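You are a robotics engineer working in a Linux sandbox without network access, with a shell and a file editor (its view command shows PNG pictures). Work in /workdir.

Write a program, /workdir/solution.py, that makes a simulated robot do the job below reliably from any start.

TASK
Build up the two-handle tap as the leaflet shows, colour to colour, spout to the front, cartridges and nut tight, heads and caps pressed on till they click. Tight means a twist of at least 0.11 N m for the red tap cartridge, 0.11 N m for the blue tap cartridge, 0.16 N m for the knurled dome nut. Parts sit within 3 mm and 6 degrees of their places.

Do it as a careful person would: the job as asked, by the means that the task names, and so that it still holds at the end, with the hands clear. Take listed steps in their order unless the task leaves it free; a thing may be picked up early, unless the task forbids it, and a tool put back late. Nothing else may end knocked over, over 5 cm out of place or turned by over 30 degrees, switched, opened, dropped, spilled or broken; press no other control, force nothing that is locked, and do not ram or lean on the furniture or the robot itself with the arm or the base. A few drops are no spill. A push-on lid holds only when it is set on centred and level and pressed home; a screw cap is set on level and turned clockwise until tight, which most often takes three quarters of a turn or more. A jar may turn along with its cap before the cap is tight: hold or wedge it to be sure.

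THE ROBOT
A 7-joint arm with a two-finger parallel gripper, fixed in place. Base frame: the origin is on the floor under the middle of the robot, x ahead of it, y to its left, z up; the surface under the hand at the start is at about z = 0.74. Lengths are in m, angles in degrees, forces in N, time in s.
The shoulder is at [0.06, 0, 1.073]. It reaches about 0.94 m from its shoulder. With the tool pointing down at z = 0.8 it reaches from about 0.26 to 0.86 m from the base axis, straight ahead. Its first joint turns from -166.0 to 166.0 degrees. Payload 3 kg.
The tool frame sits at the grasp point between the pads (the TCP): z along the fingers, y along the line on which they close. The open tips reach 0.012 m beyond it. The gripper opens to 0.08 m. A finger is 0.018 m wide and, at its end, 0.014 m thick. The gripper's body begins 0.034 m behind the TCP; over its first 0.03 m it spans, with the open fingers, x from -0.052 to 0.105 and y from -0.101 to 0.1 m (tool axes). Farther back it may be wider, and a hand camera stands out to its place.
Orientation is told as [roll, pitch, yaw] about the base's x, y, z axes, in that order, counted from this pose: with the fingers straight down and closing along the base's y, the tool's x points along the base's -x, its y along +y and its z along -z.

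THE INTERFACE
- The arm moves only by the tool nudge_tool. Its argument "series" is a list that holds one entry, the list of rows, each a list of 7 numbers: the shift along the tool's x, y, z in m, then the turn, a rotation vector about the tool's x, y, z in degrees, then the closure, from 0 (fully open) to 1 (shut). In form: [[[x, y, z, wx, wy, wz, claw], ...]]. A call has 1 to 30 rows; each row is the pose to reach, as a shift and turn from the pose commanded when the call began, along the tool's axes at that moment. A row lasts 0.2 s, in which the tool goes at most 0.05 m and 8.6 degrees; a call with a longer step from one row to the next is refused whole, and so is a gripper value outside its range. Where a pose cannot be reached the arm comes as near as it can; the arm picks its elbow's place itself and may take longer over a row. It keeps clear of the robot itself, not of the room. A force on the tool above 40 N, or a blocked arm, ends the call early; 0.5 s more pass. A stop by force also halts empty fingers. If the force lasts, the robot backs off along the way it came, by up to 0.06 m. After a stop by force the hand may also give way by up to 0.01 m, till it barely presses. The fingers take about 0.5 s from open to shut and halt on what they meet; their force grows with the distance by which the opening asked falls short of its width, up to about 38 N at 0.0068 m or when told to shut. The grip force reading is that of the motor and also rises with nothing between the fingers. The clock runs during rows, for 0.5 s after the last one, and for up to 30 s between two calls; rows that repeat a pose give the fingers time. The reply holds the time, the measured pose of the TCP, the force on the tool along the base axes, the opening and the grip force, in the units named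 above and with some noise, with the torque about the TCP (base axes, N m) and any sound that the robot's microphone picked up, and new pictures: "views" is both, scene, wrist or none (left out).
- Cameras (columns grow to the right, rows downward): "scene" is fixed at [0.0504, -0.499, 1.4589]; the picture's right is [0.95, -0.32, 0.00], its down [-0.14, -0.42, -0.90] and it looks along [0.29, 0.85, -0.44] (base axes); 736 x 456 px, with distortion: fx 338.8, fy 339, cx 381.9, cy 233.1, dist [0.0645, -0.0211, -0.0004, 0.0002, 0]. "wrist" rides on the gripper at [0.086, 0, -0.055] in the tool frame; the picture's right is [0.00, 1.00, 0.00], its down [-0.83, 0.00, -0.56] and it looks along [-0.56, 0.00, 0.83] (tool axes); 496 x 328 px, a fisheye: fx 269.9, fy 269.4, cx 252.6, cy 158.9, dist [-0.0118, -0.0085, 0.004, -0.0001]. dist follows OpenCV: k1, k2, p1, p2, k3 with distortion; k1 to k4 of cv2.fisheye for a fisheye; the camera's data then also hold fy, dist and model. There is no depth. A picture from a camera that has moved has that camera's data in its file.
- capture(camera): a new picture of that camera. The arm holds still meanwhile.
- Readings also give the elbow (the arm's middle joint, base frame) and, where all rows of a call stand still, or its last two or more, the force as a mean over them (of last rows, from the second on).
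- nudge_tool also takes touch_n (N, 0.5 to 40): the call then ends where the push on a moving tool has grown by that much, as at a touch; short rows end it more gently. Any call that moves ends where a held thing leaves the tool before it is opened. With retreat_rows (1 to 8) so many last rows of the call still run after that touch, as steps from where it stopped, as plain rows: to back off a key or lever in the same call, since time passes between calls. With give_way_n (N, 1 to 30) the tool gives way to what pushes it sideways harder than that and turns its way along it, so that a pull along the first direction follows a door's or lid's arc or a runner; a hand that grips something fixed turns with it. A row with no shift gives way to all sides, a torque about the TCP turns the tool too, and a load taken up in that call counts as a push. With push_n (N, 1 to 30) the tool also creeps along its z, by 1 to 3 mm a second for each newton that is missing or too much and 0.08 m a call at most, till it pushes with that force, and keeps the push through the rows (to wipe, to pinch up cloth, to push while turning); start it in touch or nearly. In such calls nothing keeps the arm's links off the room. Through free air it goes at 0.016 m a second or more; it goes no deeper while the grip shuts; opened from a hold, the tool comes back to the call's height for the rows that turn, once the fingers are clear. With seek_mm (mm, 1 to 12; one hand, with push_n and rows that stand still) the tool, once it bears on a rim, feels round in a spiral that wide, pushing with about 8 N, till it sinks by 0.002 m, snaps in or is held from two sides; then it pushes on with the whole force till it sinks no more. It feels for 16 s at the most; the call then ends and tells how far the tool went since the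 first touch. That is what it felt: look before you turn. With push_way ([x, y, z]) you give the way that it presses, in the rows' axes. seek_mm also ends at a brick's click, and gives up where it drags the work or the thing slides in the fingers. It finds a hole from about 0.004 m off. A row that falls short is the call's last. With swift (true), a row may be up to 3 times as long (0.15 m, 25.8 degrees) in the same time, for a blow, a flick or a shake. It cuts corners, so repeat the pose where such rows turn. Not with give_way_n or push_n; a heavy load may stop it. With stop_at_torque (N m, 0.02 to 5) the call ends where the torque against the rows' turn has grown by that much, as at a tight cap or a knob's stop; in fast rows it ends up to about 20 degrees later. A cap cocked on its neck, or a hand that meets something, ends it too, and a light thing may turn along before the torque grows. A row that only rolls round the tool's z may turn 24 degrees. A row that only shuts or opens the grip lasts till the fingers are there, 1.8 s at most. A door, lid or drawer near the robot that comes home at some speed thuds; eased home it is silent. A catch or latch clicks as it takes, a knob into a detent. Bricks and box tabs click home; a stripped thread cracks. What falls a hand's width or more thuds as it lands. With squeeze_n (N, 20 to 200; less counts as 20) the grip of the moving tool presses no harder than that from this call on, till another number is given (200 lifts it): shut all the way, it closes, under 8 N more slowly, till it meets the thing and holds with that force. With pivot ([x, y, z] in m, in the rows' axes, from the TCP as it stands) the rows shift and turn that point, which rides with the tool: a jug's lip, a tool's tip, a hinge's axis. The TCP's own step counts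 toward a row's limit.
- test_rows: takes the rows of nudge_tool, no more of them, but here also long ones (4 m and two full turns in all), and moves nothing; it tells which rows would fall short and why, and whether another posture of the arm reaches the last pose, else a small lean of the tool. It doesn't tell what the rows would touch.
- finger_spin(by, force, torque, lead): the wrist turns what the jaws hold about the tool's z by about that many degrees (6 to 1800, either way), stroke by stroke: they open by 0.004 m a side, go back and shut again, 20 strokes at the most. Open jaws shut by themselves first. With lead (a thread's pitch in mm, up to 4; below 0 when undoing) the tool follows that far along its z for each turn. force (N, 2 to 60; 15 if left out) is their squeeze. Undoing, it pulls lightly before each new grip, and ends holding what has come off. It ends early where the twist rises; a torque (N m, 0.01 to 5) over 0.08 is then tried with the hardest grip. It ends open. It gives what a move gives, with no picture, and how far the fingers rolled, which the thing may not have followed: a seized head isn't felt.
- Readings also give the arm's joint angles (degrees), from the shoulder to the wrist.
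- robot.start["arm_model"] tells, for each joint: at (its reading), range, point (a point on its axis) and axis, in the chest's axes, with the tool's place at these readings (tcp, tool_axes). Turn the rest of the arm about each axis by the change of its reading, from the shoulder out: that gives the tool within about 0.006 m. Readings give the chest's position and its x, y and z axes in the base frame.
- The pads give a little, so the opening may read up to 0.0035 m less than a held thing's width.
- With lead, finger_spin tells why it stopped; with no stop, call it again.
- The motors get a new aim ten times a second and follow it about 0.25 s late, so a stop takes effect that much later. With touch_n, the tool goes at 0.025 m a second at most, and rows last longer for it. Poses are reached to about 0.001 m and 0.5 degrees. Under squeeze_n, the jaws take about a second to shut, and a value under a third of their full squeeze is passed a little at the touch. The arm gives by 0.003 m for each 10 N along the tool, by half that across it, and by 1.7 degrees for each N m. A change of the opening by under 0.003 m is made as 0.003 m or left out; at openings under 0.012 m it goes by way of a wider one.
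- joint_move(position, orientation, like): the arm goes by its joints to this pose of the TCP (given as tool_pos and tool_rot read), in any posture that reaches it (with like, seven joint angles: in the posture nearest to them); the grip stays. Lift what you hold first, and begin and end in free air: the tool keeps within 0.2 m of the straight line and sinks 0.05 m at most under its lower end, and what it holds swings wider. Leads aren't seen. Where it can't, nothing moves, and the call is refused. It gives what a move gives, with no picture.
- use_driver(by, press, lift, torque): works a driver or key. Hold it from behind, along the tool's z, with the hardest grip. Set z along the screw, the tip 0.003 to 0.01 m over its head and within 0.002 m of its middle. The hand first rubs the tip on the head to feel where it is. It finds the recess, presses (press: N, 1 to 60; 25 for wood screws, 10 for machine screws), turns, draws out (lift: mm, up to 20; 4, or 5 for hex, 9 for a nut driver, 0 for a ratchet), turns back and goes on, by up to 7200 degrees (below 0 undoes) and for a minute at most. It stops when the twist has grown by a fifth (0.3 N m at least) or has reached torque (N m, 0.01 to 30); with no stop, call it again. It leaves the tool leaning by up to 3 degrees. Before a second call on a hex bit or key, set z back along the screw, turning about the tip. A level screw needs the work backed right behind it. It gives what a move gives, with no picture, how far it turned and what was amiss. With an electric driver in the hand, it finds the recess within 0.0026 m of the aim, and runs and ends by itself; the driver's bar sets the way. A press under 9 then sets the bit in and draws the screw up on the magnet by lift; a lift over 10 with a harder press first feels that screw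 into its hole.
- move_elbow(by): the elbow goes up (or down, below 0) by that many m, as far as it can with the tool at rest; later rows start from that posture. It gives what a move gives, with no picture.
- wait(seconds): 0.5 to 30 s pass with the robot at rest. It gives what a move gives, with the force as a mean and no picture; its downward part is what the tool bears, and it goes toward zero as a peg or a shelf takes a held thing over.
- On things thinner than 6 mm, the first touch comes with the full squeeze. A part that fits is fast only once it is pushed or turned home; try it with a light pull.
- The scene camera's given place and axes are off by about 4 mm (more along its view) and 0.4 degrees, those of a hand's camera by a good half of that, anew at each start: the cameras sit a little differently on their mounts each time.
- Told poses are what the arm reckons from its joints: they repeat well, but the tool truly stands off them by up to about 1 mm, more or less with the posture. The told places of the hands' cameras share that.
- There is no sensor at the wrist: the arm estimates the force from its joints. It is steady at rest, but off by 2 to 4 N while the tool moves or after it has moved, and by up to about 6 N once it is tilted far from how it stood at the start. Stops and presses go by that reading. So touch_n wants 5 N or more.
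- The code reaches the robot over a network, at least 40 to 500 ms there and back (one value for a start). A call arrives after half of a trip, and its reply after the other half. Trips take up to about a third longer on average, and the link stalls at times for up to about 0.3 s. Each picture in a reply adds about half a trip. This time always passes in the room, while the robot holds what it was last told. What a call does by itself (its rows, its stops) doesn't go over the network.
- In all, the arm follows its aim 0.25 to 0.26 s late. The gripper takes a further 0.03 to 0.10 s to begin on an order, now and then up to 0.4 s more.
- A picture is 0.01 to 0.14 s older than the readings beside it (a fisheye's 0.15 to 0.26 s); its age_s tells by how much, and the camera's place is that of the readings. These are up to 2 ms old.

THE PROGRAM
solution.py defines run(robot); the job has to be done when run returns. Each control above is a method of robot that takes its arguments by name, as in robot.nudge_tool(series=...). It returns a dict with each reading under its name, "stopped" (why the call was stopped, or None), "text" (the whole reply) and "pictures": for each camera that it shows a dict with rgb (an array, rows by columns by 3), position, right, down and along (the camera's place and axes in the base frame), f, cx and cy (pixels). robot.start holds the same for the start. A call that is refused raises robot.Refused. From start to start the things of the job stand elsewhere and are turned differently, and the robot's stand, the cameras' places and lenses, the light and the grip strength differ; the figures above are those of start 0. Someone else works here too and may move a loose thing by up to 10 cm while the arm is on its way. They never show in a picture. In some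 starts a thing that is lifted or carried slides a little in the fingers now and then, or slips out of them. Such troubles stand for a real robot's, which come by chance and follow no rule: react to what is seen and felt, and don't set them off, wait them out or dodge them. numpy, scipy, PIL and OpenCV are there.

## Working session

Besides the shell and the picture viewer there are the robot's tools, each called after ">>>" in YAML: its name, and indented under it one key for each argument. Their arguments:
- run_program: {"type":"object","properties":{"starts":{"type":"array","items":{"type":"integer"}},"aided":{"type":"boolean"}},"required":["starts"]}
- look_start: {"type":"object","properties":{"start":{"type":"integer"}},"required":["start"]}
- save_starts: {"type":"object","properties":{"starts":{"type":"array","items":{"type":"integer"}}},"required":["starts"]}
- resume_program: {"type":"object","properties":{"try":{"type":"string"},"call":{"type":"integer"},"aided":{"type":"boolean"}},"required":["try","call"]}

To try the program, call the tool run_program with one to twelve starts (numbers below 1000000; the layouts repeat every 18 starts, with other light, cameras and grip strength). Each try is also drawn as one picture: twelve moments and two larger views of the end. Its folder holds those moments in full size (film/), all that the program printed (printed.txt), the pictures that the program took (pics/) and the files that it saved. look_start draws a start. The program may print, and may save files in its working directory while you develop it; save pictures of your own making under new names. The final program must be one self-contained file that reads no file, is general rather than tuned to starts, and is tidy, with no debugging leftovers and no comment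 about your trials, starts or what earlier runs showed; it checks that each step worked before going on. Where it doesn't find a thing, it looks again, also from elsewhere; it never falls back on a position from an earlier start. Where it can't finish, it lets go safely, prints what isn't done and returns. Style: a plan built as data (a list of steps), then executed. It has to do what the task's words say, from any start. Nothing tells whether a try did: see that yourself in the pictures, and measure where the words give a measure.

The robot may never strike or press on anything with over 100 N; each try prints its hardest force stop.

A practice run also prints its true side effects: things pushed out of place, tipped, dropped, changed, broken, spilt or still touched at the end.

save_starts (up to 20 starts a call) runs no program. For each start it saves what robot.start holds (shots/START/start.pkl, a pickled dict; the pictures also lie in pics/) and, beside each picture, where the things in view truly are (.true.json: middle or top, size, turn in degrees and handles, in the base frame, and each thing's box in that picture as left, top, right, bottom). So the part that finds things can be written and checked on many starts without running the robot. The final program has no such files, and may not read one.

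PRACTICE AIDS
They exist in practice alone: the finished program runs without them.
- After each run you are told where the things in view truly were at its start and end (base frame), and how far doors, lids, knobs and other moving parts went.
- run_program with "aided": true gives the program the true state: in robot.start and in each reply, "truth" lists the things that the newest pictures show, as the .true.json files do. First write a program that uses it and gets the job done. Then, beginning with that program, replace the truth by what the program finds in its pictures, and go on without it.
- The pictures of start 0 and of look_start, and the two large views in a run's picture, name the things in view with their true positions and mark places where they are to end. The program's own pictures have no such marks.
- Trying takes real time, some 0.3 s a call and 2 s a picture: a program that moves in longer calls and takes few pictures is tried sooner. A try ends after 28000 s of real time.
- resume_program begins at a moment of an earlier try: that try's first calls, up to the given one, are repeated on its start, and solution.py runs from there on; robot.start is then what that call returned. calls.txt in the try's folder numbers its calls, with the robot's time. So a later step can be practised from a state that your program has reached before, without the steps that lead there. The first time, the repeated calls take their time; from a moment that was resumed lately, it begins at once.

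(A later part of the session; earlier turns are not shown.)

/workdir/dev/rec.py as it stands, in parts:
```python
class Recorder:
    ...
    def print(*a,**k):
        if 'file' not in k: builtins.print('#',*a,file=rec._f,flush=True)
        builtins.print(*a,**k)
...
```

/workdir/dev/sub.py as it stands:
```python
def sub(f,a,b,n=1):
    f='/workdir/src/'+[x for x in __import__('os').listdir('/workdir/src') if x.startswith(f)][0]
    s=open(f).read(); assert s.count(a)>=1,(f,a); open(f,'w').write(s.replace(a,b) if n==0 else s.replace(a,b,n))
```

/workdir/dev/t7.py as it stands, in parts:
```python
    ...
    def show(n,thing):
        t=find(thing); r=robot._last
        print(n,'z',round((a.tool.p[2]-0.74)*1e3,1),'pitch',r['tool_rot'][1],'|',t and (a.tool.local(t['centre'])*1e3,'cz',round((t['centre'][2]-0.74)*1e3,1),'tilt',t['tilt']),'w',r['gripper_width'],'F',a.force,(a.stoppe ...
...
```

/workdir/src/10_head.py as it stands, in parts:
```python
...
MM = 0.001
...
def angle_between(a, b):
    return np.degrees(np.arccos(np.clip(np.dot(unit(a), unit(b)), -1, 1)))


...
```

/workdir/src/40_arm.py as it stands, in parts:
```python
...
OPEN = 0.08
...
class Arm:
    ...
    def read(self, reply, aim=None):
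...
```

```bash
cd /workdir; cat src/70_builder*
```

```text
# ---------------------------------------------------------------- moving about and handling things

class Trouble(Exception):
    """Something did not go as planned; the message tells what."""


Way = namedtuple("Way", "cost thing grip goal")


class Worker:
    """Moves the hand through the scene, looks at things, takes them and puts them down.

    load is the thing in the hand and hold its pose in the tool frame.
    """

    CLEAR, HEADROOM, SLID = 0.012, 0.062, 0.025
    TAP_VIEWS = [(-60, 0, 0.22), (0, 12, 0.2), (45, 0, 0.2), (30, -20, 0.22), (-30, -20, 0.22)]
    TABLE_VIEWS = [(0.25, -0.05, -70, 5, 0.36), (0.25, -0.05, -15, 5, 0.36), (0.22, -0.12, -45, 28, 0.33),
                   (0, -0.17, 0, 25, 0.33), (-0.22, -0.17, 0, 25, 0.33), (-0.33, -0.1, 60, 15, 0.36),
                   (-0.33, 0.08, 35, 12, 0.39), (-0.3, 0.08, -10, 22, 0.39), (-0.3, -0.06, -55, 10, 0.38),
                   (-0.1, -0.1, 0, 0, 0.38), (0, 0, 0, 0, 0.3)]

    def __init__(self, robot):
        self.arm, self.scene, self.load, self.hold, self.surveys = Arm(robot), None, None, None, 0

    @property
    def home(self):
        out = unit((self.scene.tap.p - SHOULDER) * [1, 1, 0])
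        return Pose(SHOULDER + 0.5 * out, hand(heading(out) + 25))

    def must(self, done, what):
        if not done:
            raise Trouble(what)

    def room(self, tool, obstacles):
        """The gap round the hand and its load in flight."""
        gap = obstacles.hand_gap(tool, max(self.arm.opening, self.arm.width), self.HEADROOM)
        if self.load and gap > 0:
            gap = min(gap, obstacles.gap(tool @ self.hold, load_hull(self.load.kind), self.HEADROOM))
        return gap if reachable(tool) else -1.0

    def above(self, tool, obstacles):
        """The lowest pose straight over this one from which the hand can fly."""
        poses = [tool.raised(z) for z in np.arange(0, 0.2, 0.01)]
        return poses[np.argmax([min(self.room(pose, obstacles), self.CLEAR) // MM for pose in poses])]

    def route(self, start, end, obstacles):
        """The corners of a free way, or None."""
        def free(corners, least):
            return all(self.room(pose.raised(0.1 * MM), obstacles) >= least
                       for a, b in zip([start] + corners, corners) for pose in between(a, b, 0.015, 7))

        def arches(*stops):
            for z in np.arange(min(start.p[2], end.p[2]), TABLE + 0.42, 0.03):
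                high = [Pose([*pose.p[:2], z], pose.R) for pose in (start, *stops, end)]
                corners = high[int(z < start.p[2] + MM):len(high) - (z < end.p[2] + MM)] + [end]
                if free(corners, clear):
                    yield corners

        clear = min(self.CLEAR, max(self.room(start, obstacles), -8 * MM), max(self.room(end, obstacles), 0)) - MM
        ways = itertools.chain([[end]] * free([end], Obstacles.FAR - MM), itertools.islice(arches(), 0, 7, 3),
                               itertools.islice(arches(self.home), 0, 7, 3))
        return next((corners for corners in ways if self.arm.can(start, *corners)), None)

    def lift(self):
        """Feels its way up to where the hand can fly; false if it is held back or loses its load."""
        start = self.above(self.arm.aim, self.scene.obstacles([self.load]))
        if start.p[2] < self.arm.aim.p[2] + MM:
            return True
        self.arm.move(start, touch_n=2.5 * TOUCH)
        return self.arm.stopped is None or self.arm.stopped == SHORT and self.arm.tool.p[2] > start.p[2] - 0.01

    def rise(self):
        self.must(self.lift(), "the hand could not rise or lost its load")

    def approach(self, goal, opening=None):
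        """Rises, sets the jaws, flies over the goal and feels its way down to it; false at a touch."""
        arm, obstacles = self.arm, self.scene.obstacles([self.load])
        self.rise()
        if opening is not None:
            arm.grip(opening)
            self.rise()
        end = self.above(goal, obstacles)
        corners = self.route(arm.aim, end, obstacles)
        if not corners:
            self.unwind(0)
            corners = self.route(arm.aim, end, obstacles)
        self.must(corners, "there is no free way")
        self.must(arm.move(*corners), "the hand was stopped in flight or lost its load")
        return end.p[2] < goal.p[2] + MM or arm.move(goal, touch_n=TOUCH)

    def goto(self, goal, opening=None):
        self.must(self.approach(goal, opening), "the hand met something on its way down")

    def unwind(self, limit=25):
        """Brings the elbow back over the hand where it has wandered aside by more than limit."""
        arm, home, out = self.arm, self.home, heading(self.home.p - SHOULDER)
        if abs(arm.joints[2]) >= limit:
            self.rise()
            obstacles = self.scene.obstacles([self.load])
            ends = [home, Pose(home.p, arm.aim.R), Pose((home.p + [*arm.aim.p[:2], home.p[2]]) / 2, arm.aim.R)]
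            corners = next(filter(None, (self.route(arm.aim, end, obstacles) for end in ends)), None)
            self.must(corners and arm.move(*corners), "the arm can't unwind")
            arm.read(arm.robot.joint_move(position=home.p.tolist(), orientation=[0, 0, out + 25],
                                          like=[out, 0, 0, 125, 0, 60, -25]))

    def look_at(self, target, yaw, pitch, distance):
        """A view of the target from about the given side, in a list; empty where the hand can't get there."""
        obstacles = self.scene.obstacles()
        for farther, lifted in itertools.product((0, 0.07), range(0, 40, 5)):
            tool = viewpoint(target, yaw, pitch - lifted, distance + farther)
            if self.room(tool, obstacles) >= self.CLEAR and self.arm.can(tool):
                self.goto(tool)
                return [self.arm.look()]
        return []

    def find_tap(self):
        """Finds the tap and calibrates the hand's camera on it."""
        arm = self.arm
        home, views = arm.aim, [View(picture) for picture in arm.robot.start["pictures"].values()]
        for yaw in (0, 60, -60, 120):
            if yaw:
                arm.move(Pose(home.p, hand(yaw, -15)), touch_n=2 * TOUCH)
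                views.append(arm.look())
            for _, guess in guess_tap(views)[:2]:
                tools = [viewpoint(guess.at(0.05 * Z), heading(guess.R[:, 1]), pitch, 0.3) for pitch in (0, -10, -20)]
                tools = [tool for tool in tools if reachable(tool)]
                if not tools or not arm.move(tools[0], touch_n=2 * TOUCH):
                    continue
                close = [arm.look()]
                merit, guess = (guess_tap(close) or [(0, None)])[0]
                if merit > 5:
                    self.scene = Scene(guess)
                    for side, pitch, distance in self.TAP_VIEWS:
                        close += self.look_at(guess.at(0.05 * Z), heading(guess.R[:, 1]) + side, pitch, distance)
                    self.scene.tap, arm.camera, worst = calibrate(close, guess_tap(close[:3])[0][1])
                    if worst > 0.45:
                        return
        raise Trouble("the tap was not found")

    def survey(self):
        """Maps the table, from somewhat other places each time."""
        tap, views = self.scene.tap, []
        aside = (0, 14, -14, 7, -7)[self.surveys % 5]
        self.surveys += 1
        self.rise()
        self.arm.grip(OPEN)
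        self.unwind()
        for u, v, side, pitch, distance in self.TABLE_VIEWS:
            views += self.look_at(tap.at([u, v, 0]), heading(tap.R[:, 1]) + side + aside, pitch, distance)
        self.scene.update(views)
        self.unwind()

    def locate(self, thing):
        """Corrects the pose of a thing by one more view."""
        thing.views.append(self.arm.look())
        pose, fits = refine(thing.kind, thing.pose, thing.views, (8, 6, 4, 3, 2, 1.5, 1.5))
        now, share = agreement(thing.kind.shape, pose, thing.views[-1])
        self.must(fits > 0.2 and (now > 0.18 or share < 0.3), f"the {thing.kind.name} is not where it was")
        thing.pose = pose

    def inspect(self, thing, reach=0.04, least=0.3):
        """Finds the thing's pose anew from several sides; false if it is not there."""
        views, reach = [], reach + thing.kind.size
        for side, pitch in ((-60, 10), (-5, 0), (50, 10), (105, 0)):
            views += self.look_at(thing.middle, heading(thing.middle - SHOULDER) + side, pitch, 0.12 + 0.8 * reach)
        pose, fits = self.scene.recognise(thing, views, reach) if views else (None, 0)
        print("  inspect", thing.kind.name, len(views), round(fits, 2), [(round(angle_between(p.axis, Z)), round(f, 2)) for p, f in sorted(DEBUG, key=lambda r: -r[1])[:7]])
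        if fits > least:
            thing.pose, thing.views = pose, views
        return fits > least

    def search(self, kind):
        """Looks for a thing that isn't on the map: closely at likely places, and then all over the table."""
        scene = self.scene
        for place in scene.suspects(kind):
            thing = Thing(kind, Pose(place))
            if self.inspect(thing, 0.09, 0.38):
                thing.views = []
                scene.clutter = scene.clutter[cKDTree(thing.skin[:, :2]).query(scene.clutter[:, :2])[0] > 0.012]
                scene.things.append(thing)
                scene.falls.setdefault(kind, place)
                return
        self.survey()

    def choose(self, things, goals, rough=False):
        """The best way to bring one of the things to one of the goals; its cost is infinite if there is none."""
        ways = [zip(transfers(thing, goals, self.scene.obstacles([thing]), rough), itertools.repeat(thing)) for thing in things]
        for (cost, grip, goal), thing in itertools.islice(heapq.merge(*ways, key=lambda way: way[0][0]), 30):
            there = goal.pose @ thing.pose.inverse() @ grip.tool
            if self.arm.can(grip.tool.raised(0.07), grip.tool, grip.tool.raised(0.07), there.raised(0.07), there):
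                return Way(cost, thing, grip, goal)
        return Way(np.inf, things[0], None, None)

    def take(self, thing, grip):
        """Looks at the thing once more from over its grip, and grips it, unless the grip turns out to be barred."""
        arm, held = self.arm, thing.pose.inverse() @ grip.tool
        self.rise()
        arm.grip(grip.opening)
        obstacles = self.scene.obstacles()
        ahead = self.above(grip.tool.shifted(0.09 * Z - 0.045 * grip.tool.R[:, 0]), obstacles)
        for tool in (ahead, self.above(off(grip.tool), obstacles)):
            if tool is not ahead or self.room(tool, obstacles) >= self.CLEAR:
                self.goto(tool)
                self.locate(thing)
        tool = over_table(thing.pose @ held, obstacles.floor, grip.opening)
        if (np.abs(tool.at(hand_hull(OPEN).corners) - grip.tool.at(hand_hull(OPEN).corners)).max() > 4 * MM
                and access(tool, grip.opening, self.scene.obstacles([thing]), thing.skin) == np.inf):
            return False
        thing.views = []
        self.must(arm.move(off(tool).raised(0.01), off(tool), tool.shifted((off(tool).p - tool.p) / 4), touch_n=TOUCH)
                  and arm.move(tool, step=3 * MM, touch_n=TOUCH), f"the fingers met something over the {thing.kind.name}")
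        arm.grip(0, squeeze_n=60 if thing.kind is SPOUT else SQUEEZE)
        self.must(abs(arm.width - grip.handle.width + 1.5 * MM) < 4 * MM, f"the fingers missed the {thing.kind.name}")
        self.load, self.hold = thing, arm.tool.inverse() @ thing.pose
        self.hold.p[1] = held.inverse().p[1]
        return True

    def let_go(self):
        """Opens the fingers a little and draws them off what they held."""
        arm = self.arm
        if self.load:
            self.load.pose, self.load = arm.tool @ self.hold, None
        arm.grip(arm.width + 8 * MM)
        arm.move(off(arm.aim), touch_n=2 * TOUCH)
        self.must(arm.stopped in (None, SHORT), "the fingers could not get clear")

    def put_down(self, pose, deeper=MM):
        """Lowers the load till it touches, at most a little deeper than the pose, and lets it go."""
        thing, tool = self.load, pose @ self.hold.inverse()
        if self.approach(tool.raised(0.012)):
            self.arm.move(over_table(tool.raised(-deeper), self.scene.tap.p[2] - 2 * MM), step=3 * MM, touch_n=TOUCH - 2)
        self.let_go()
        thing.pose = pose

    def shift(self, thing, goals):
        """Moves a thing to one of the goals on the table; false if there is no grip for that."""
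        way = self.choose([thing], goals, rough=True)
        if way.grip and self.take(thing, way.grip):
            self.put_down(way.goal.pose)
        return way.grip is not None

    def tip(self, pivot, arc):
        """Lifts the load, turns it by arc about the pivot and lowers it till it or the fingers touch."""
        arm = self.arm
        lifted = arm.aim.raised(0.02)
        self.must(arm.move(lifted) and arm.follow([tipped(lifted, pivot, arc * t) for t in np.linspace(0, 1, 14)]),
                  "the hand could not swing")
        arm.move(over_table(arm.aim.raised(-0.06), self.scene.tap.p[2]), step=3 * MM, touch_n=TOUCH - 1)

    def turn_over(self, thing):
        """Turns a toppled thing by a quarter. One that is still on its side then is pressed on the table
        while the hand swings back, and is turned by another quarter."""
        arm, scene, obstacles = self.arm, self.scene, self.scene.obstacles([thing])
        swing = next((swing for swing in itertools.islice(swings(thing, obstacles), 12)
                      if arm.can(swing.grip.tool.raised(0.07), swing.grip.tool, swing.sweep[0])), None)
        if not swing:
            goals, roomy = [], {}
            for goal in spots(scene, thing, thing.pose.R, obstacles, 10):
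                key = *goal.pose.p.round(3), *goal.pose.axis.round(2)
                if key not in roomy:
                    roomy[key] = next(swings(Thing(thing.kind, goal.pose), obstacles), None)
                if roomy[key] and np.linalg.norm(goal.pose.p - thing.pose.p) > 0.02:
                    goals.append(Goal(goal.cost + roomy[key].grip.cost + 9, goal.pose))
            if not self.shift(thing, goals):
                self.shove(thing, goals)
        elif self.take(thing, swing.grip):
            self.tip(swing.pivot, swing.arc)
            if swing.pivots:
                arm.push(10)
                arm.push(10, [tipped(arm.aim, swing.pivot, -swing.arc * t) for t in np.linspace(0, 0.9, 20)])
                self.tip(swing.pivot, 0.9 * swing.arc)
            self.let_go()
            thing.pose = Pose([*thing.middle[:2], scene.tap.p[2]])

    def shove(self, thing, goals):
        """Slides a thing to where it can be gripped and brought to one of the goals."""
        arm, obstacles = self.arm, self.scene.obstacles([thing])
        for _, tool, shift in sorted(shoves(thing, obstacles), key=lambda shove: shove[0])[:30]:
            if (next(transfers(Thing(thing.kind, thing.pose.shifted(shift)), goals, obstacles, True), None)
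                    and arm.can(tool.raised(0.05), tool, tool.shifted(shift))):
                self.scene.falls[thing.kind] = thing.middle
                self.scene.mishaps.append(tool)
                self.goto(tool.raised(0.016 * thing.level), 0.0)
                if thing.level:
                    arm.move(tool.raised(-3 * MM), step=2 * MM, touch_n=TOUCH - 2)
                    arm.push(TOUCH - 1, between(arm.aim, arm.aim.shifted(shift), 3 * MM, 8))
                else:
                    arm.move(tool.shifted(shift + 3 * MM * unit(shift)), step=4 * MM, touch_n=TOUCH)
                    arm.move(arm.aim.shifted(-3 * MM * unit(shift)), touch_n=TOUCH)
                thing.pose, thing.views = thing.pose.shifted((arm.tool.p - tool.p) * [1, 1, 0]), []
                return
        raise Trouble(f"the {thing.kind.name} can't be gripped where it lies")

    def free_hand(self):
        """Sets down what the hand still holds, which may have slid down in the fingers, and rises."""
        arm, scene, thing = self.arm, self.scene, self.load
        if thing:
            scene.falls[thing.kind] = arm.tool.p
            self.hold = arm.tool.inverse() @ (arm.tool @ self.hold).raised(-self.SLID)
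            arm.grip(0)
        if thing and arm.width > 3 * MM and self.lift():
            obstacles, now = scene.obstacles([thing]), arm.tool @ self.hold
            tools = [(goal.cost, goal.pose @ self.hold.inverse()) for goal in spots(scene, thing, thing.pose.R, obstacles)]
            tools.sort(key=lambda option: option[0] + strain(option[1].p, option[1].R))
            free = (tool for _, tool in tools
                    if access(tool.raised(-self.SLID), arm.width + 8 * MM, obstacles, np.zeros((0, 3))) < np.inf)
            below = arm.tool.raised(scene.tap.p[2] - now.at(thing.kind.shape.skin)[:, 2].min())
            self.put_down(next(free, below) @ self.hold, 0.1)
            scene.falls[thing.kind] = thing.middle
        else:
            self.load = None
            self.let_go()
        self.rise()

    def retreat(self):
        """Leaves the hand empty and clear of everything."""
        for _ in range(3):
            with contextlib.suppress(Trouble, self.arm.robot.Refused):
                self.free_hand()
                return self.goto(self.home)
```

```bash
cd /workdir; cat src/10_head* src/40_arm*; cat dev/hook.py dev/rec.py dev/tr.sh
```

```text
"""Builds up the two-handle tap as its leaflet shows.

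The robot finds the tap, calibrates its hand camera on it, maps the loose parts and then works
through PLAN. Lengths are in m and angles in degrees; the shapes of the parts are given in mm.
"""
import contextlib
import functools
import heapq
import itertools
from collections import namedtuple

import cv2
import numpy as np
from scipy.spatial import cKDTree
from scipy.spatial.transform import Rotation

MM = 0.001
X, Y, Z = np.eye(3)


def unit(v):
    v = np.asarray(v, float)
    return v / (np.linalg.norm(v, axis=-1, keepdims=True) + 1e-12)


def turn(axis, degrees):
    return Rotation.from_rotvec(unit(axis) * degrees, degrees=True).as_matrix()


def twist(vector):
    """Rotation matrix of a rotation vector in radians."""
    return cv2.Rodrigues(np.asarray(vector, float))[0]


def angle_between(a, b):
    return np.degrees(np.arccos(np.clip(np.dot(unit(a), unit(b)), -1, 1)))


def swing(a, b):
    """The shortest rotation that takes direction a to direction b."""
    axis = np.cross(a, b)
    if np.linalg.norm(axis) < 1e-9:
        axis = np.cross(a, X if abs(unit(a)[0]) < 0.9 else Y)
    return turn(axis, angle_between(a, b))


def heading(v):
    return np.degrees(np.arctan2(v[1], v[0]))


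def wrap(degrees):
    return (degrees + 180) % 360 - 180


class Pose:
    """A place p and axes R."""

    def __init__(self, p=(0, 0, 0), R=np.eye(3)):
        self.p, self.R = np.array(p, float), np.array(R, float)

    def __matmul__(self, other):
        return Pose(self.at(other.p), self.R @ other.R)

    def at(self, points):
        return np.asarray(points) @ self.R.T + self.p

    def local(self, points):
        return (np.asarray(points) - self.p) @ self.R

    def inverse(self):
        return Pose(-self.p @ self.R, self.R.T)

    def shifted(self, by):
        return Pose(self.p + by, self.R)

    def raised(self, by):
        return self.shifted(Z * by)

    def turned(self, R, about=None):
        about = self.p if about is None else about
        return Pose(about + R @ (self.p - about), R @ self.R)

    @property
    def axis(self):
        return self.R[:, 2]



# ---------------------------------------------------------------- the arm

DOWN = np.diag([-1.0, 1.0, -1.0])
SHOULDER = np.array([0.06, 0.0, 1.073])
OPEN = 0.08
TOUCH, SQUEEZE = 8, 22
SHORT = "out of reach"
CAMERA, CAMERA_LOOK = np.array([0.086, 0, -0.055]), unit([-0.56, 0, 0.83])


def hand(yaw, pitch=0.0, roll=0.0):
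    """Tool axes. The camera looks along the heading yaw; a pitch below 0 lifts its look."""
    return Rotation.from_euler("xyz", [roll, pitch, yaw], degrees=True).as_matrix() @ DOWN


def rotation_vector(R):
    return Rotation.from_matrix(R).as_rotvec()


def dot(a, b):
    return np.sum(a * b, -1)


def yaw_of(p, R):
    """The yaw of tool poses, counted on through the range of the last joint, and that range's middle."""
    middle = np.degrees(np.arctan2(p[..., 1], p[..., 0] - SHOULDER[0])) + 45
    yaw = np.degrees(np.arctan2(-R[..., 1, 0] - R[..., 0, 1], R[..., 1, 1] - R[..., 0, 0]))
    return middle + wrap(yaw - middle), middle


def lean_and_spin(tool):
    """The tool's axes as a lean from straight down and a yaw."""
    return rotation_vector(swing(-Z, tool.axis)), yaw_of(tool.p, tool.R)[0]


def between(a, b, step, spin):
    """Poses from a (left out) to b, at most step and spin apart."""
    (lean_a, yaw_a), (lean_b, yaw_b) = lean_and_spin(a), lean_and_spin(b)
    degrees = np.hypot(np.degrees(np.linalg.norm(lean_b - lean_a)), yaw_b - yaw_a) * (1 + 0.2 * np.linalg.norm(lean_a + lean_b))
    count = int(max(1, np.ceil(np.linalg.norm(b.p - a.p) / step), np.ceil(degrees / spin)))
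    return [Pose(a.p + (b.p - a.p) * t, twist(lean_a + (lean_b - lean_a) * t) @ hand(yaw_a + (yaw_b - yaw_a) * t))
            for t in np.arange(1, count + 1) / count]


def wrist_centre(p, R):
    """Where the forearm ends when it leans toward the shoulder."""
    axis = R[..., 2]
    flange = p - 0.207 * axis
    home = SHOULDER - flange
    return flange + 0.088 * unit(home - dot(home, axis)[..., None] * axis)


def strain(p, R):
    """How awkward tool poses are for the arm: 0 at ease, infinite out of reach."""
    upper, fore, axis = 0.3266, 0.3928, R[..., 2]
    wrist = wrist_centre(p, R) - SHOULDER
    span = np.linalg.norm(wrist, axis=-1)
    dip = (np.arcsin(-wrist[..., 2] / span) + np.radians(12.1)
           + np.arccos(np.clip((span ** 2 + fore ** 2 - upper ** 2) / (2 * span * fore), -1, 1)))
    under = -unit(wrist * [1, 1, 0]) * np.sin(dip)[..., None] - Z * np.cos(dip)[..., None]
    bend = np.degrees(np.arcsin(np.clip(dot(axis, under), -1, 1)))
    lean = np.degrees(np.arccos(np.clip(-axis[..., 2], -1, 1)))
    yaw, middle = yaw_of(p, R)
    cost = (lean / 25 + 2 * ramp(lean, 50, 72) + ((yaw - middle + 20) / 130) ** 2 + 2 * ramp(bend, 5, -30)
            + 0.6 * ramp(abs(span - 0.456), 0.225, 0.257))
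    able = (span > 0.2) & (span < 0.713) & (abs(yaw - middle) < 140) & (bend > -30) & (lean < 72)
    return np.where(able, cost, np.inf)


def reachable(tool):
    return strain(tool.p, tool.R) < np.inf


def viewpoint(target, yaw, pitch, distance):
    """The tool pose from which the hand's camera looks at the target."""
    R = hand(yaw, pitch)
    return Pose(target - R @ (CAMERA + distance * CAMERA_LOOK), R)


class Arm:
    """The robot's controls, in terms of poses in the base frame.

    tool is the measured pose and aim the commanded one, which rows start from.
    """

    def __init__(self, robot):
        self.robot, self.opening, self.camera, self.snaps = robot, OPEN, Camera(), 0
        self.read(robot.start)

    def read(self, reply, aim=None):
        roll, pitch, yaw = reply["tool_rot"]
        self.tool = Pose(reply["tool_pos"], hand(yaw, pitch, roll))
        self.width, self.force = reply["gripper_width"], np.array(reply["wrist_force"])
        self.torque, self.text, self.pictures = np.array(reply["wrist_torque"]), reply["text"], reply.get("pictures")
        self.joints = reply["joint angles"]
        self.stopped = reply["stopped"] or (SHORT if SHORT in self.text else None)
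        self.snaps += any(word in str(reply.get("heard")) for word in ("snap", "click"))
        self.aim = aim if aim and not self.stopped else self.tool

    def rows(self, poses):
        steps = [self.aim.inverse() @ pose for pose in poses]
        claw = float(np.clip(1 - self.opening / OPEN, 0, 1))
        return [[*s.p.tolist(), *np.degrees(rotation_vector(s.R)).tolist(), claw] for s in steps]

    def follow(self, poses, **options):
        """Runs through the poses, a row each; false where a call was stopped."""
        for i in range(0, len(poses), 30):
            part = poses[i:i + 30]
            self.read(self.robot.nudge_tool(series=[self.rows(part)], **options), part[-1])
            if self.stopped:
                return False
        return True

    def can(self, *poses):
        """Whether the joints allow the way through the poses."""
        way = [pose for a, b in zip((self.aim,) + poses, poses) for pose in between(a, b, 0.3, 50)]
        try:
            return "fall short" not in self.robot.test_rows(series=[self.rows(way)])["text"]
        except self.robot.Refused:
            return False

    def trust(self, share):
        """In free air the measured pose tells where the commanded one has drifted to."""
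        off = self.aim.inverse() @ self.tool
        self.aim = self.aim @ Pose(share * off.p, twist(share * rotation_vector(off.R)))

    def move(self, *poses, step=0.04, spin=8.0, **options):
        """Goes in straight lines through the poses."""
        way = []
        for a, b in zip((self.aim,) + poses, poses):
            way += way[-1:] + between(a, b, step, spin)
        done = self.follow(way, **options)
        self.trust(0.4)
        return done

    def settle(self, pose, within=0.45 * MM):
        """Steps up and back until the joints' friction leaves the tool straight over the pose."""
        for _ in range(3):
            if np.linalg.norm((self.tool.p - pose.p)[:2]) < within or self.stopped:
                break
            self.follow([pose.raised(1.5 * MM), pose, pose], touch_n=TOUCH)
            self.trust(0.6)

    def grip(self, opening, **options):
        self.opening = min(opening, OPEN)
        self.follow([self.aim], **options)

    def push(self, force, poses=(), **options):
        """Presses straight down, standing still or while running through the poses."""
        self.follow(poses or [self.aim] * 8, push_n=force, push_way=(-self.aim.R[2]).tolist(), **options)
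        self.aim = self.tool

    def look(self):
        self.follow([self.aim], views="wrist")
        return View(self.pictures["wrist"], self.camera, self.tool, self.width)
DUMP=[]; DEBUG=[]
TNAME={'shroud':'valve shroud','dome nut':'knurled dome nut','spout':'swivel spout','leaflet':'tap leaflet'}
for h in ('red','blue'): TNAME.update({f'{h} head':f'{h} tap head',f'{h} cap':f'{h} index cap',f'{h} cartridge':f'{h} tap cartridge'})
np.set_printoptions(precision=2,suppress=True,linewidth=200)
import time as _time,pickle as _pickle
_T0=_time.time()
def _pk(p): return (p.p,p.R)
def _state(w):
    sc=w.scene
    return dict(falls={k.name:p for k,p in sc.falls.items()},tap=_pk(sc.tap),mount=_pk(w.arm.camera.mount),tint=w.arm.camera.table_tint,corners=getattr(sc,'corners',None),sides=sc.sides,walls=sc.walls,clutter=sc.clutter,
        things=[(t.kind.name,t.pose.p,t.pose.R,t.loose) for t in sc.leaflet+sc.things],load=(sc.leaflet+sc.things).index(w.load) if w.load else None,hold=_pk(w.hold) if w.hold else None,opening=w.arm.opening,fitted={PLAN.index(s):(sc.leaflet+sc.things).index(t) for s,t in getattr(w,'fitted',{}).items()})
def _short(a):
    if isinstance(a,Thing): return a.kind.name
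    if isinstance(a,Step): return f'{getattr(a.kind,"name","")}@{a.u}'
    if isinstance(a,Grip): return f'grip(c{a.cost:.1f} w{a.handle.width*1e3:.0f} lean{angle_between(a.tool.axis,-Z):.0f} roll{np.degrees(np.arcsin(a.tool.R[2,1])):.0f})'
    return ''
def _wrap(cls,name):
    f=getattr(cls,name,None)
    if f is None: return
    def g(self,*a,**k):
        r=self.arm.robot
        r.note(f'>> {name}',*map(_short,a),f'[{_time.time()-_T0:.0f}s]')
        if self.scene: DUMP.append((name,r._n,len(r._pics),[_short(x) for x in a],_state(self)))
        out=f(self,*a,**k)
        if self.scene: DUMP.append(('/'+name,r._n,len(r._pics),[_short(x) for x in a],_state(self)))
        return out
    setattr(cls,name,g)
for _n in 'find_tap retreat survey inspect search turn_over take let_go put_down insert lay screw_on click_on screw stage shove clear_front free_hand square_spout press_top unwind'.split(): _wrap(Builder,_n)
_refine=refine
def refine(kind,pose,views,*a,**k):
    p,f=_refine(kind,pose,views,*a,**k)
    if k or a: print(f'  refine {kind.name} n{len(views)} fit {f:.2f} d{(p.at(kind.middle)-pose.at(kind.middle))*1e3} turn {np.degrees(np.linalg.norm(rotation_vector(p.R@pose.R.T))):.1f}',file=_NOTE[0]._f,flush=True)
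    return p,f
_NOTE=[None,None]; _init=Worker.__init__
def _newinit(self,robot):
    _NOTE[:]=robot,self; _init(self,robot)
Worker.__init__=_newinit
def _truth(w,*names):
    tr=w.arm.robot._last.get('truth') or []
    tr=tr["things"] if isinstance(tr,dict) else tr
    for t in tr:
        if any(n in t["name"] for n in names): print("  TRUE",t["name"],w.scene.tap.local(np.array(t["centre"]))*1e3,"foot",round((t["foot_top_z"][0]-0.74)*1e3,1),"yaw",t["yaw"],"tilt",t["tilt"])


class Recorder:
    SKIP=('time','tool_pos','tool_rot','wrist_force','wrist_torque','gripper_width','gripper_force','joint angles','elbow','chest position','chest axes',"joints allow a turn about the tool's z of",'truth')
    def __init__(self,robot):
        self._r=robot; self.start=robot.start; self.Refused=robot.Refused; self._n=0; self._f=open('trace.txt','w'); self._pics=[]; self._held=None; self._last=robot.start
    def note(self,*a):
        print('#',*a,file=self._f,flush=True)
    def __getattr__(self,name):
        def call(**kw):
            try: r=getattr(self._r,name)(**kw)
            except Exception as e:
                print(name,'REFUSED',e,file=self._f,flush=True); raise
            self._n+=1
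            a={k:(f'{len(v[0])}rows claw{v[0][-1][6]:.2f}' if k=='series' else v) for k,v in kw.items()}
            extra=' | '.join(l for l in r.get('text','').split('\n') if l.split(':')[0] not in self.SKIP)[:400]; extra=__import__('re').sub(r'stops so far[^|]*\|? ?','',extra)
            s=''
            if 'tool_pos' in r:
                self._last=r
                s=f"t{r['time']} p{r['tool_pos']} r{r['tool_rot']} F{r['wrist_force']} Tz{r['wrist_torque'][2]} w{r['gripper_width']} j{[round(j) for j in r['joint angles']]}"
            if r.get('pictures'):
                self._pics.append((self._n,{**{k:v for k,v in self._last.items() if k!='pictures'},**r})); extra=f'pic {len(self._pics)-1}'
            print(self._n,name,*(f'{k}={v}' for k,v in a.items()),s,extra,file=self._f,flush=True)
            self.watch(r)
            return r
        return call
    def watch(self,r):
        w=_NOTE[1]
        if not (w and getattr(w,'load',None) and r.get('truth') and 'tool_pos' in r): self._held=None; return
        roll,pitch,yaw=r['tool_rot']; tool=Pose(r['tool_pos'],hand(yaw,pitch,roll)); name=TNAME.get(w.load.kind.name,w.load.kind.name)
        tr=r['truth']; tr=tr['things'] if isinstance(tr,dict) else tr
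        c=[t for t in tr if t['name']==name]
        if not c: return
        want=(tool@w.hold).at(w.load.kind.middle); t=min(c,key=lambda t:np.linalg.norm(t['centre']-want))
        d=tool.R.T@(t['centre']-want)*1e3; tilt=t['tilt']-angle_between((tool@w.hold).axis,Z)
        if self._held is None: self.note('HELD',name,d,round(tilt))
        elif np.linalg.norm(d-self._held[0])>2 or abs(tilt-self._held[1])>2.5: print('  SLID',name,'call',self._n,d,round(tilt),'w',r['gripper_width'])
        else: return
        self._held=(d,tilt)
_run=run
def run(robot):
    import pickle,builtins
    rec=Recorder(robot); global print
    def print(*a,**k):
        if 'file' not in k: builtins.print('#',*a,file=rec._f,flush=True)
        builtins.print(*a,**k)
    try: _run(rec)
    finally: pickle.dump(dict(start=robot.start,pics=rec._pics,dump=globals().get('DUMP')),open('rec.pkl','wb'))
#!/bin/bash
# usage: tr.sh run from-pattern lines
cd /workdir; sed -n "/$2/,\$p" runs/$1/trace.txt | grep -v "test_rows.*every row\|capture\| wait " | sed 's/nudge_tool series=//; s/ j\[.*\]//; s/; the commanded pose.*//; s/the force on the tool changed by as much as was asked/touch/' | cut -c1-220 | head -${3:-40}
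```

```bash
cd /workdir; grep -n "print\|DEBUG" src/*.py; cat runs/046_start7/printed.txt | tail -20; grep -n "click_on\|heard" runs/046_start7/trace.txt | cut -c1-260 | tail -20; cat dev/sub.py
```

```text
src/55_find.py:43:    def footprint(self, points, margin):
src/60_scene.py:103:        behind = volume.footprint(self.tap.at(patch([-0.3, 0.3], [0.04, 0.2], 0)), 0)
src/60_scene.py:105:        free = volume.footprint(self.corners, 0) & ~volume.footprint(self.tap.at(TAP_BODY.skin), 0)
src/60_scene.py:107:            free &= ~volume.footprint(leaflet.skin, 0.004)
src/60_scene.py:111:        free &= volume.footprint(middle + [0.95, 0.92, 1] * (self.corners - middle), 0)
src/60_scene.py:113:            free &= ~volume.footprint(thing.skin, 0.01 + 0.1 * min(thing.kind.size, 0.15))
src/60_scene.py:131:        free = volume.footprint(self.corners, 0)
src/60_scene.py:133:            free &= ~volume.footprint(other.skin, 0.002)
src/60_scene.py:143:        DEBUG[:] = results
src/70_builder.py:170:        print("  inspect", thing.kind.name, len(views), round(fits, 2), [(round(angle_between(p.axis, Z)), round(f, 2)) for p, f in sorted(DEBUG, key=lambda r: -r[1])[:7]])
src/80_plan.py:135:        print("  proud", step.kind.name, round(proud / MM, 1), arm.force, arm.snaps)
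src/80_plan.py:147:        print("  brass", thing.kind.name, view.read("brass", facing).mean().round(2))
src/80_plan.py:179:        if pace < arc: print("  test", step.kind.name, *log)
src/80_plan.py:235:                print(f"Setback: {trouble}.")
src/80_plan.py:270:        print("The tap is built up.")
src/80_plan.py:272:        print(f"Giving up, as {trouble}. Not done:")
src/80_plan.py:274:            print(f"  {step.action.replace('_', ' ')}: {step.kind.name}")
  inspect glide ring 3 0.74 [(0, 0.74), (0, 0.74), (0, 0.74), (27, 0.46), (27, 0.46), (29, 0.46), (60, 0.33)]
  inspect glide ring 4 0.77 [(0, 0.77), (0, 0.77), (2, 0.77), (10, 0.66), (10, 0.66), (56, 0.41), (56, 0.33)]
  brass glide ring 0.0
  SLID knurled dome nut call 92 [-2.55  0.17  0.2 ] 0 w 0.0346
  test dome nut 35.7/0.45 35.7/0.32 35.3/0.41 35.0/0.19 34.6/0.37 35.3/0.42
  proud dome nut -0.8 [0.1 1.1 1. ] 0
  proud red head -0.4 [-1.  -1.8  4.6] 1
  proud blue head -0.4 [-5.4 -6.9 21.5] 2
  proud red cap 0.2 [-0.5 -1.5  4.8] 3
  proud blue cap 1.1 [-2.  -6.4 21.4] 3
232:# >> click_on red head@-90 [797s]
256:183 nudge_tool series=8rows claw1.00 push_n=26 push_way=[-0.0017453283658983082, 0.0034906460986589443, 0.9999923845803573] seek_mm=4 squeeze_n=60 t961.3 p[0.3102, 0.6257, 0.845] r[-0.6, -0.7, 95.0] F[0.1, 0.1, 1.4] Tz0.18 w0.0441 j[71, 38, -3, 99, 2, 43, 
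272:# >> click_on blue head@90 [843s]
296:212 nudge_tool series=8rows claw1.00 push_n=26 push_way=[0.001745328365898309, -1.0842021724855044e-19, 0.9999984769132877] seek_mm=4 squeeze_n=60 t1000.9 p[0.4901, 0.6258, 0.8451] r[0.4, -0.6, 81.1] F[0.1, 1.2, 1.6] Tz0.27 w0.0433 j[59, 54, -5, 69, 5, 56,
312:# >> click_on red cap@-90 [892s]
335:240 nudge_tool series=8rows claw1.00 push_n=26 push_way=[-1.0842021724855044e-19, -0.001745328365898309, 0.9999984769132877] seek_mm=4 squeeze_n=60 t1038.0 p[0.3101, 0.6249, 0.8675] r[0.2, -0.1, 96.8] F[-0.4, 1.5, 1.1] Tz0.26 w0.0205 j[68, 36, 0, 98, 0, 46
349:# >> click_on blue cap@90 [929s]
383:274 nudge_tool series=3rows claw1.00 t1081.7 p[0.4898, 0.626, 0.8886] r[-0.1, 0.1, 85.5] F[0.0, 2.3, 0.0] Tz-0.02 w0.0 j[56, 50, -1, 69, 1, 61, -30] heard: snap
def sub(f,a,b,n=1):
    f='/workdir/src/'+[x for x in __import__('os').listdir('/workdir/src') if x.startswith(f)][0]
    s=open(f).read(); assert s.count(a)>=1,(f,a); open(f,'w').write(s.replace(a,b) if n==0 else s.replace(a,b,n))
```

```bash
cd /workdir; dev/tr.sh 046_start7 '>> click_on blue cap' 50
```

```text
# >> click_on blue cap@90 [929s]
# >> insert blue cap@90 [929s]
# >> take blue cap grip(c0.7 w22 lean0 roll0) [930s]
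251 1rows claw0.60 t1050.6 p[0.3101, 0.6254, 0.8945] r[0.0, 0.4, 98.3] F[-0.4, 1.8, 0.4] Tz0.07 w0.0319
253 9rows claw0.60 t1053.2 p[0.5501, 0.5482, 0.8499] r[-0.2, -0.1, 76.4] F[-0.6, 2.4, 0.0] Tz0.1 w0.0319 
254 1rows claw0.60 views=wrist t1054.0 p[0.55, 0.5483, 0.85] r[-0.2, -0.2, 76.4] F[-0.5, 2.5, 0.1] Tz0.1 w0.0319 pic 19
  refine blue cap n1 fit 0.65 d[0.21 0.17 0.  ] turn 0.0
256 2rows claw0.60 t1055.1 p[0.5389, 0.5052, 0.8148] r[-0.2, -0.3, 76.5] F[-0.5, 0.2, 1.3] Tz0.12 w0.0319 
257 1rows claw0.60 views=wrist t1055.9 p[0.5392, 0.5052, 0.8149] r[-0.2, -0.1, 76.4] F[-0.7, 0.1, 1.4] Tz0.13 w0.0319 pic 20
  refine blue cap n2 fit 0.67 d[-0.02 -0.42  0.  ] turn 0.0
258 5rows claw0.60 touch_n=8 t1058.9 p[0.5403, 0.505, 0.7665] r[0.2, 0.1, 76.4] F[-0.1, 1.8, 1.5] Tz0.26 w0.0319 
259 3rows claw0.60 touch_n=8 t1060.1 p[0.5404, 0.5053, 0.76] r[0.2, 0.1, 76.4] F[0.5, 2.1, 1.3] Tz0.24 w0.0319 
260 1rows claw1.00 squeeze_n=22 t1061.7 p[0.5404, 0.5053, 0.76] r[0.2, 0.1, 76.4] F[0.6, 2.0, 1.2] Tz0.23 w0.0205
261 2rows claw1.00 touch_n=20.0 t1065.0 p[0.54, 0.5047, 0.8297] r[0.2, 0.1, 76.4] F[0.2, 1.7, -1.7] Tz0.05 w0.0205 
# HELD blue index cap [-0.4   0.    0.03] 0
263 7rows claw1.00 t1067.1 p[0.489, 0.6266, 0.8895] r[0.1, 0.2, 76.4] F[0.1, 2.1, -0.6] Tz0.13 w0.0205 
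# HELD blue index cap [ 0.45 -0.19  0.83] 0
264 1rows claw1.00 touch_n=8 t1068.2 p[0.4902, 0.6254, 0.8777] r[0.2, 0.1, 76.4] F[-1.5, 2.1, -1.2] Tz0.27 w0.0205 
265 3rows claw1.00 touch_n=6 t1069.7 p[0.4904, 0.6256, 0.8697] r[0.2, 0.1, 76.4] F[0.1, 0.6, 1.8] Tz0.22 w0.0205 stopped in row 3: touch
266 1rows claw1.00 t1070.5 p[0.4904, 0.6256, 0.8697] r[0.2, 0.1, 76.4] F[0.2, 0.6, 1.6] Tz0.23 w0.0205 
# >> let_go [950s]
267 1rows claw0.64 t1071.7 p[0.4904, 0.6256, 0.8697] r[0.2, 0.1, 76.4] F[0.1, 0.6, 1.4] Tz0.23 w0.0289
268 1rows claw0.64 touch_n=16 t1073.2 p[0.4902, 0.6257, 0.8951] r[0.2, 0.1, 76.4] F[1.0, -0.5, -0.4] Tz-0.03 w0.0289 
# >> press_top blue cap@90  [952s]
270 1rows claw1.00 t1074.7 p[0.4901, 0.6257, 0.8949] r[0.2, 0.1, 76.4] F[1.0, -0.5, -0.4] Tz-0.02 w0.0
272 2rows claw1.00 t1075.8 p[0.4904, 0.6254, 0.8935] r[-0.2, 0.0, 85.1] F[-1.2, 2.2, -0.2] Tz0.16 w0.0 
273 21rows claw1.00 touch_n=27 t1080.6 p[0.4909, 0.6254, 0.8763] r[-0.4, -0.3, 85.5] F[-2.0, -6.4, 21.4] Tz0.18 w0.0 
#   proud blue cap 1.1 [-2.  -6.4 21.4] 3
274 3rows claw1.00 t1081.7 p[0.4898, 0.626, 0.8886] r[-0.1, 0.1, 85.5] F[0.0, 2.3, 0.0] Tz-0.02 w0.0 heard: snap
```

```bash
cd /workdir; cp -r src old/src_f; cd dev; cat > e1.py <<'E'
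from sub import sub
sub('80','''        print("  proud", step.kind.name, round(proud / MM, 1), arm.force, arm.snaps)
''','')
sub('80','''        print("  brass", thing.kind.name, view.read("brass", facing).mean().round(2))
''','')
sub('80','''        if pace < arc: print("  test", step.kind.name, *log)
''','')
sub('80','''            log.append(f"{arm.width*1e3:.1f}/{arm.torque[2]:.2f}")
''','')
sub('80','arm.opening, narrowest, tight, log = 0, OPEN, False, []','arm.opening, narrowest, tight = 0, OPEN, False')
sub('80','-0.005 - 0.3 * MM * force','-0.005 - 0.6 * MM * force')
sub('70','''        print("  inspect", thing.kind.name, len(views), round(fits, 2), [(round(angle_between(p.axis, Z)), round(f, 2)) for p, f in sorted(DEBUG, key=lambda r: -r[1])[:7]])
''','')
sub('60','''        DEBUG[:] = results
''','')
E
python e1.py; cat >> hook.py <<'E'
def _after(cls,name,show):
    f=getattr(cls,name)
    def g(self,*a,**k):
        out=f(self,*a,**k); show(self,a,out); return out
    setattr(cls,name,g)
_after(Builder,'press_top',lambda w,a,o: print('  proud',a[0].kind.name,round(o*1e3,1),'snaps',w.arm.snaps))
_after(Scene,'recognise',lambda s,a,o: print('  inspect',a[0].kind.name,len(a[1]),round(o[1],2),'tilt',round(angle_between(o[0].axis,Z)) if o[0] else None))
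E
cd ..; cat src/60_scene.py
```

```text
# ---------------------------------------------------------------- the room and what the hand may touch

def hand_boxes(width):
    """Boxes round the hand, in the tool frame, each widened by the room that it wants."""
    w = width / MM / 2
    fingers = [((-9.5, w, -6), (9.5, w + 14.5, 12), 0.5), ((-10, w + 5, -14), (10, w + 22, -6), 1.5),
               ((-11, w + 10, -34), (11, w + 27, -14), 2)]
    boxes = fingers + [((a[0], -b[1], a[2]), (b[0], -a[1], b[2]), room) for a, b, room in fingers] + [
        ((-21, -102, -50), (21, 102, -33), 1.5), ((-34, -104, -105), (36, 104, -47), 3),
        ((-52, -22, -72), (-20, 17, -43), 2), ((78, -14, -75), (95, 14, -47), 3),
        ((70, -15, -100), (105, 15, -55), 3), ((30, -20, -110), (80, 20, -72), 3),
        ((-45, -45, -150), (45, 45, -105), 5), ((-58, -58, -280), (58, 58, -150), 8)]
    return np.array([(np.subtract(a, room), np.add(b, room)) for a, b, room in boxes]) * MM


class Hull:
    """Boxes that move together, each given by its lowest and highest corner."""

    def __init__(self, boxes, corners=None):
        low, high = np.array(boxes, np.float32).transpose(1, 2, 0)[..., None]
        self.middles, self.halves = (low + high) / 2, (high - low) / 2
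        self.low, self.high = low.min(1), high.max(1)
        self.corners = corners
        if corners is None:
            self.corners = np.array([corner for box in boxes for corner in itertools.product(*np.transpose(box))])

    def gap(self, pose, points, far):
        """The least distance of the points from the boxes, up to far; below 0 inside."""
        q = np.float32(pose.R.T) @ np.asarray(points, np.float32).T - np.float32(pose.p @ pose.R)[:, None]
        q = q[:, np.all((q > self.low - far) & (q < self.high + far), 0)]
        x, y, z = np.abs(q[:, None] - self.middles) - self.halves
        return float(np.maximum(np.maximum(x, y), z).min(initial=far))


@functools.cache
def hand_hull(width):
    return Hull(hand_boxes(width))


@functools.cache
def load_hull(kind):
    skins = [piece.skin() for piece in kind.shape.pieces]
    return Hull([(skin.min(0), skin.max(0)) for skin in skins], kind.shape.skin[::3])


class Obstacles:
    """Points and walls to keep clear of, over a floor. A wall is (point, normal toward the free side).

    mishaps are tool poses at which something went wrong.
    """

    FAR, WRIST = 0.02, 0.068

    def __init__(self, points, walls, floor, mishaps):
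        self.points, self.floor, self.mishaps = np.asfortranarray(points, np.float32), floor, mishaps
        self.normals = np.array([normal for _, normal in walls]).reshape(-1, 3)
        self.offsets = np.array([point @ normal for point, normal in walls])

    def gap(self, pose, hull, over_floor=0.0):
        """The room round a hull. It has to keep over_floor above the floor."""
        corners = pose.at(hull.corners)
        if corners[:, 2].min() < self.floor + over_floor:
            return -1.0
        walls = (corners @ self.normals.T - self.offsets).min(initial=1)
        return walls if walls < 0 else min(walls, hull.gap(pose, self.points, self.FAR))

    def hand_gap(self, tool, width, over_floor=0.0):
        gap = self.gap(tool, hand_hull(round(width, 4)), over_floor)
        if gap < 0 or tool.axis[2] < -0.95:
            return gap
        wrist = wrist_centre(tool.p, tool.R)
        nearest = np.linalg.norm(self.points - wrist, axis=1).min(initial=wrist[2] - self.floor)
        return min(gap, nearest - self.WRIST)

    def qualms(self, tool):
        """The cost of doing again what went wrong before."""
        return sum(3 * ramp(np.degrees(np.linalg.norm(rotation_vector(tool.R @ other.R.T))), 50, 15)
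                   for other in self.mishaps if np.linalg.norm((tool.p - other.p)[:2]) < 0.015)


class Scene:
    """The tap, the table with its walls, the things on it and the clutter that is no part of the job.

    falls tells, for each kind of thing that may have fallen, where the hand was at that time.
    """

    AREA = (-0.52, -0.36), (0.52, 0.32)

    def __init__(self, tap):
        self.tap, self.sides, self.walls, self.leaflet, self.things, self.mishaps = tap, [], [], [], [], []
        self.clutter, self.falls = np.zeros((0, 3)), {}

    def update(self, views):
        """Maps anew all that isn't on the tap."""
        volume = Volume(views, self.tap, *self.AREA)
        if not self.sides:
            self.corners = volume.table_corners()
            self.sides = [((a + b) / 2, unit(self.corners.mean(0) - (a + b) / 2))
                          for a, b in zip(self.corners, np.roll(self.corners, 1, 0))]
            self.walls = sorted(self.sides, key=lambda side: np.linalg.norm(side[0] - SHOULDER))[1:]
        behind = volume.footprint(self.tap.at(patch([-0.3, 0.3], [0.04, 0.2], 0)), 0)
        self.leaflet = detect(volume, views, [LEAFLET], behind) or self.leaflet
        free = volume.footprint(self.corners, 0) & ~volume.footprint(self.tap.at(TAP_BODY.skin), 0)
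        for leaflet in self.leaflet:
            free &= ~volume.footprint(leaflet.skin, 0.004)
        self.things = [thing for thing in self.things if not thing.loose]
        self.things += detect(volume, views, self.missing(), free, self.things)
        middle = self.corners.mean(0)
        free &= volume.footprint(middle + [0.95, 0.92, 1] * (self.corners - middle), 0)
        for thing in (*self.things, *self.leaflet):
            free &= ~volume.footprint(thing.skin, 0.01 + 0.1 * min(thing.kind.size, 0.15))
        self.clutter = volume.clutter(free)

    def recognise(self, thing, views, reach):
        """The thing's pose, in any attitude within reach of its place, and how well the views agree with it."""
        kind, middle = thing.kind, self.tap.local(thing.middle)[:2]
        volume = Volume(views, self.tap, middle - reach, middle + reach)
        others = [other for other in self.things if other is not thing]

        def possible(pose):
            skin = self.tap.local(pose.at(kind.shape.skin))
            sunk = np.any([skin[:, 2] < -2 * MM] + [piece.holds(skin + MM * Z) for piece in TAP_BODY.pieces], 0)
            return sunk.mean() < 0.03 and not any(Thing(kind, pose).overlaps(other) for other in others)

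        def doubt(pose):
            raised = pose.at(kind.shape.skin)[:, 2].min() > self.tap.p[2] + 6 * MM
            return kind.round * (0.045 * (pose.axis[2] < 0.99999) + 0.1 * raised + (not possible(pose)))

        free = volume.footprint(self.corners, 0)
        for other in (*self.leaflet, *(other for other in others if other.kind in HANDLES)):
            free &= ~volume.footprint(other.skin, 0.002)
        if kind.round:
            places = volume.patches(kind.probes[0][0], free)
            props = stack(self.tap.at(TAP_BODY.skin), *(other.skin for other in others if other.kind not in HANDLES))
            under = cKDTree(props[:, :2]).query_ball_point(places[:, :2], 0.007)
            places = [[*place[:2], props[near, 2].max(initial=place[2])] for place, near in zip(places, under)]
            guesses = tumbles(kind, places, views, possible)
        else:
            guesses = [other.pose for other in detect(volume, views, [kind], free, others)]
        results = [refine(kind, pose, views, (6, 4, 3, 2, 2, 1.5, 1.5)) for pose in (thing.pose, *guesses)]
        return max(((pose, fits - doubt(pose)) for pose, fits in results), key=lambda result: result[1])

    def suspects(self, kind):
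        """Places at which a thing that isn't on the map may lie: where it fell, and the clutter."""
        start = self.falls.get(kind, self.tap.p)
        places = [start] * (kind in self.falls)
        for point in sorted(self.clutter, key=lambda point: np.linalg.norm(point - start)):
            if all(np.linalg.norm((point - place)[:2]) > 0.08 for place in places):
                places.append(point)
        return [np.array([*place[:2], self.tap.p[2]]) for place in places[:10]]

    def missing(self):
        return [kind for kind in KINDS for _ in range(kind.count - sum(thing.kind is kind for thing in self.things))]

    def loose(self, kind):
        return [thing for thing in self.things if thing.kind is kind and thing.loose]

    def obstacles(self, without=(), also=()):
        things = [thing for thing in (*self.leaflet, *self.things, *also) if thing not in without]
        points = np.concatenate([self.tap.at(TAP_BODY.skin), self.clutter] + [thing.skin for thing in things])
        return Obstacles(points, self.walls, self.tap.p[2], self.mishaps)
```

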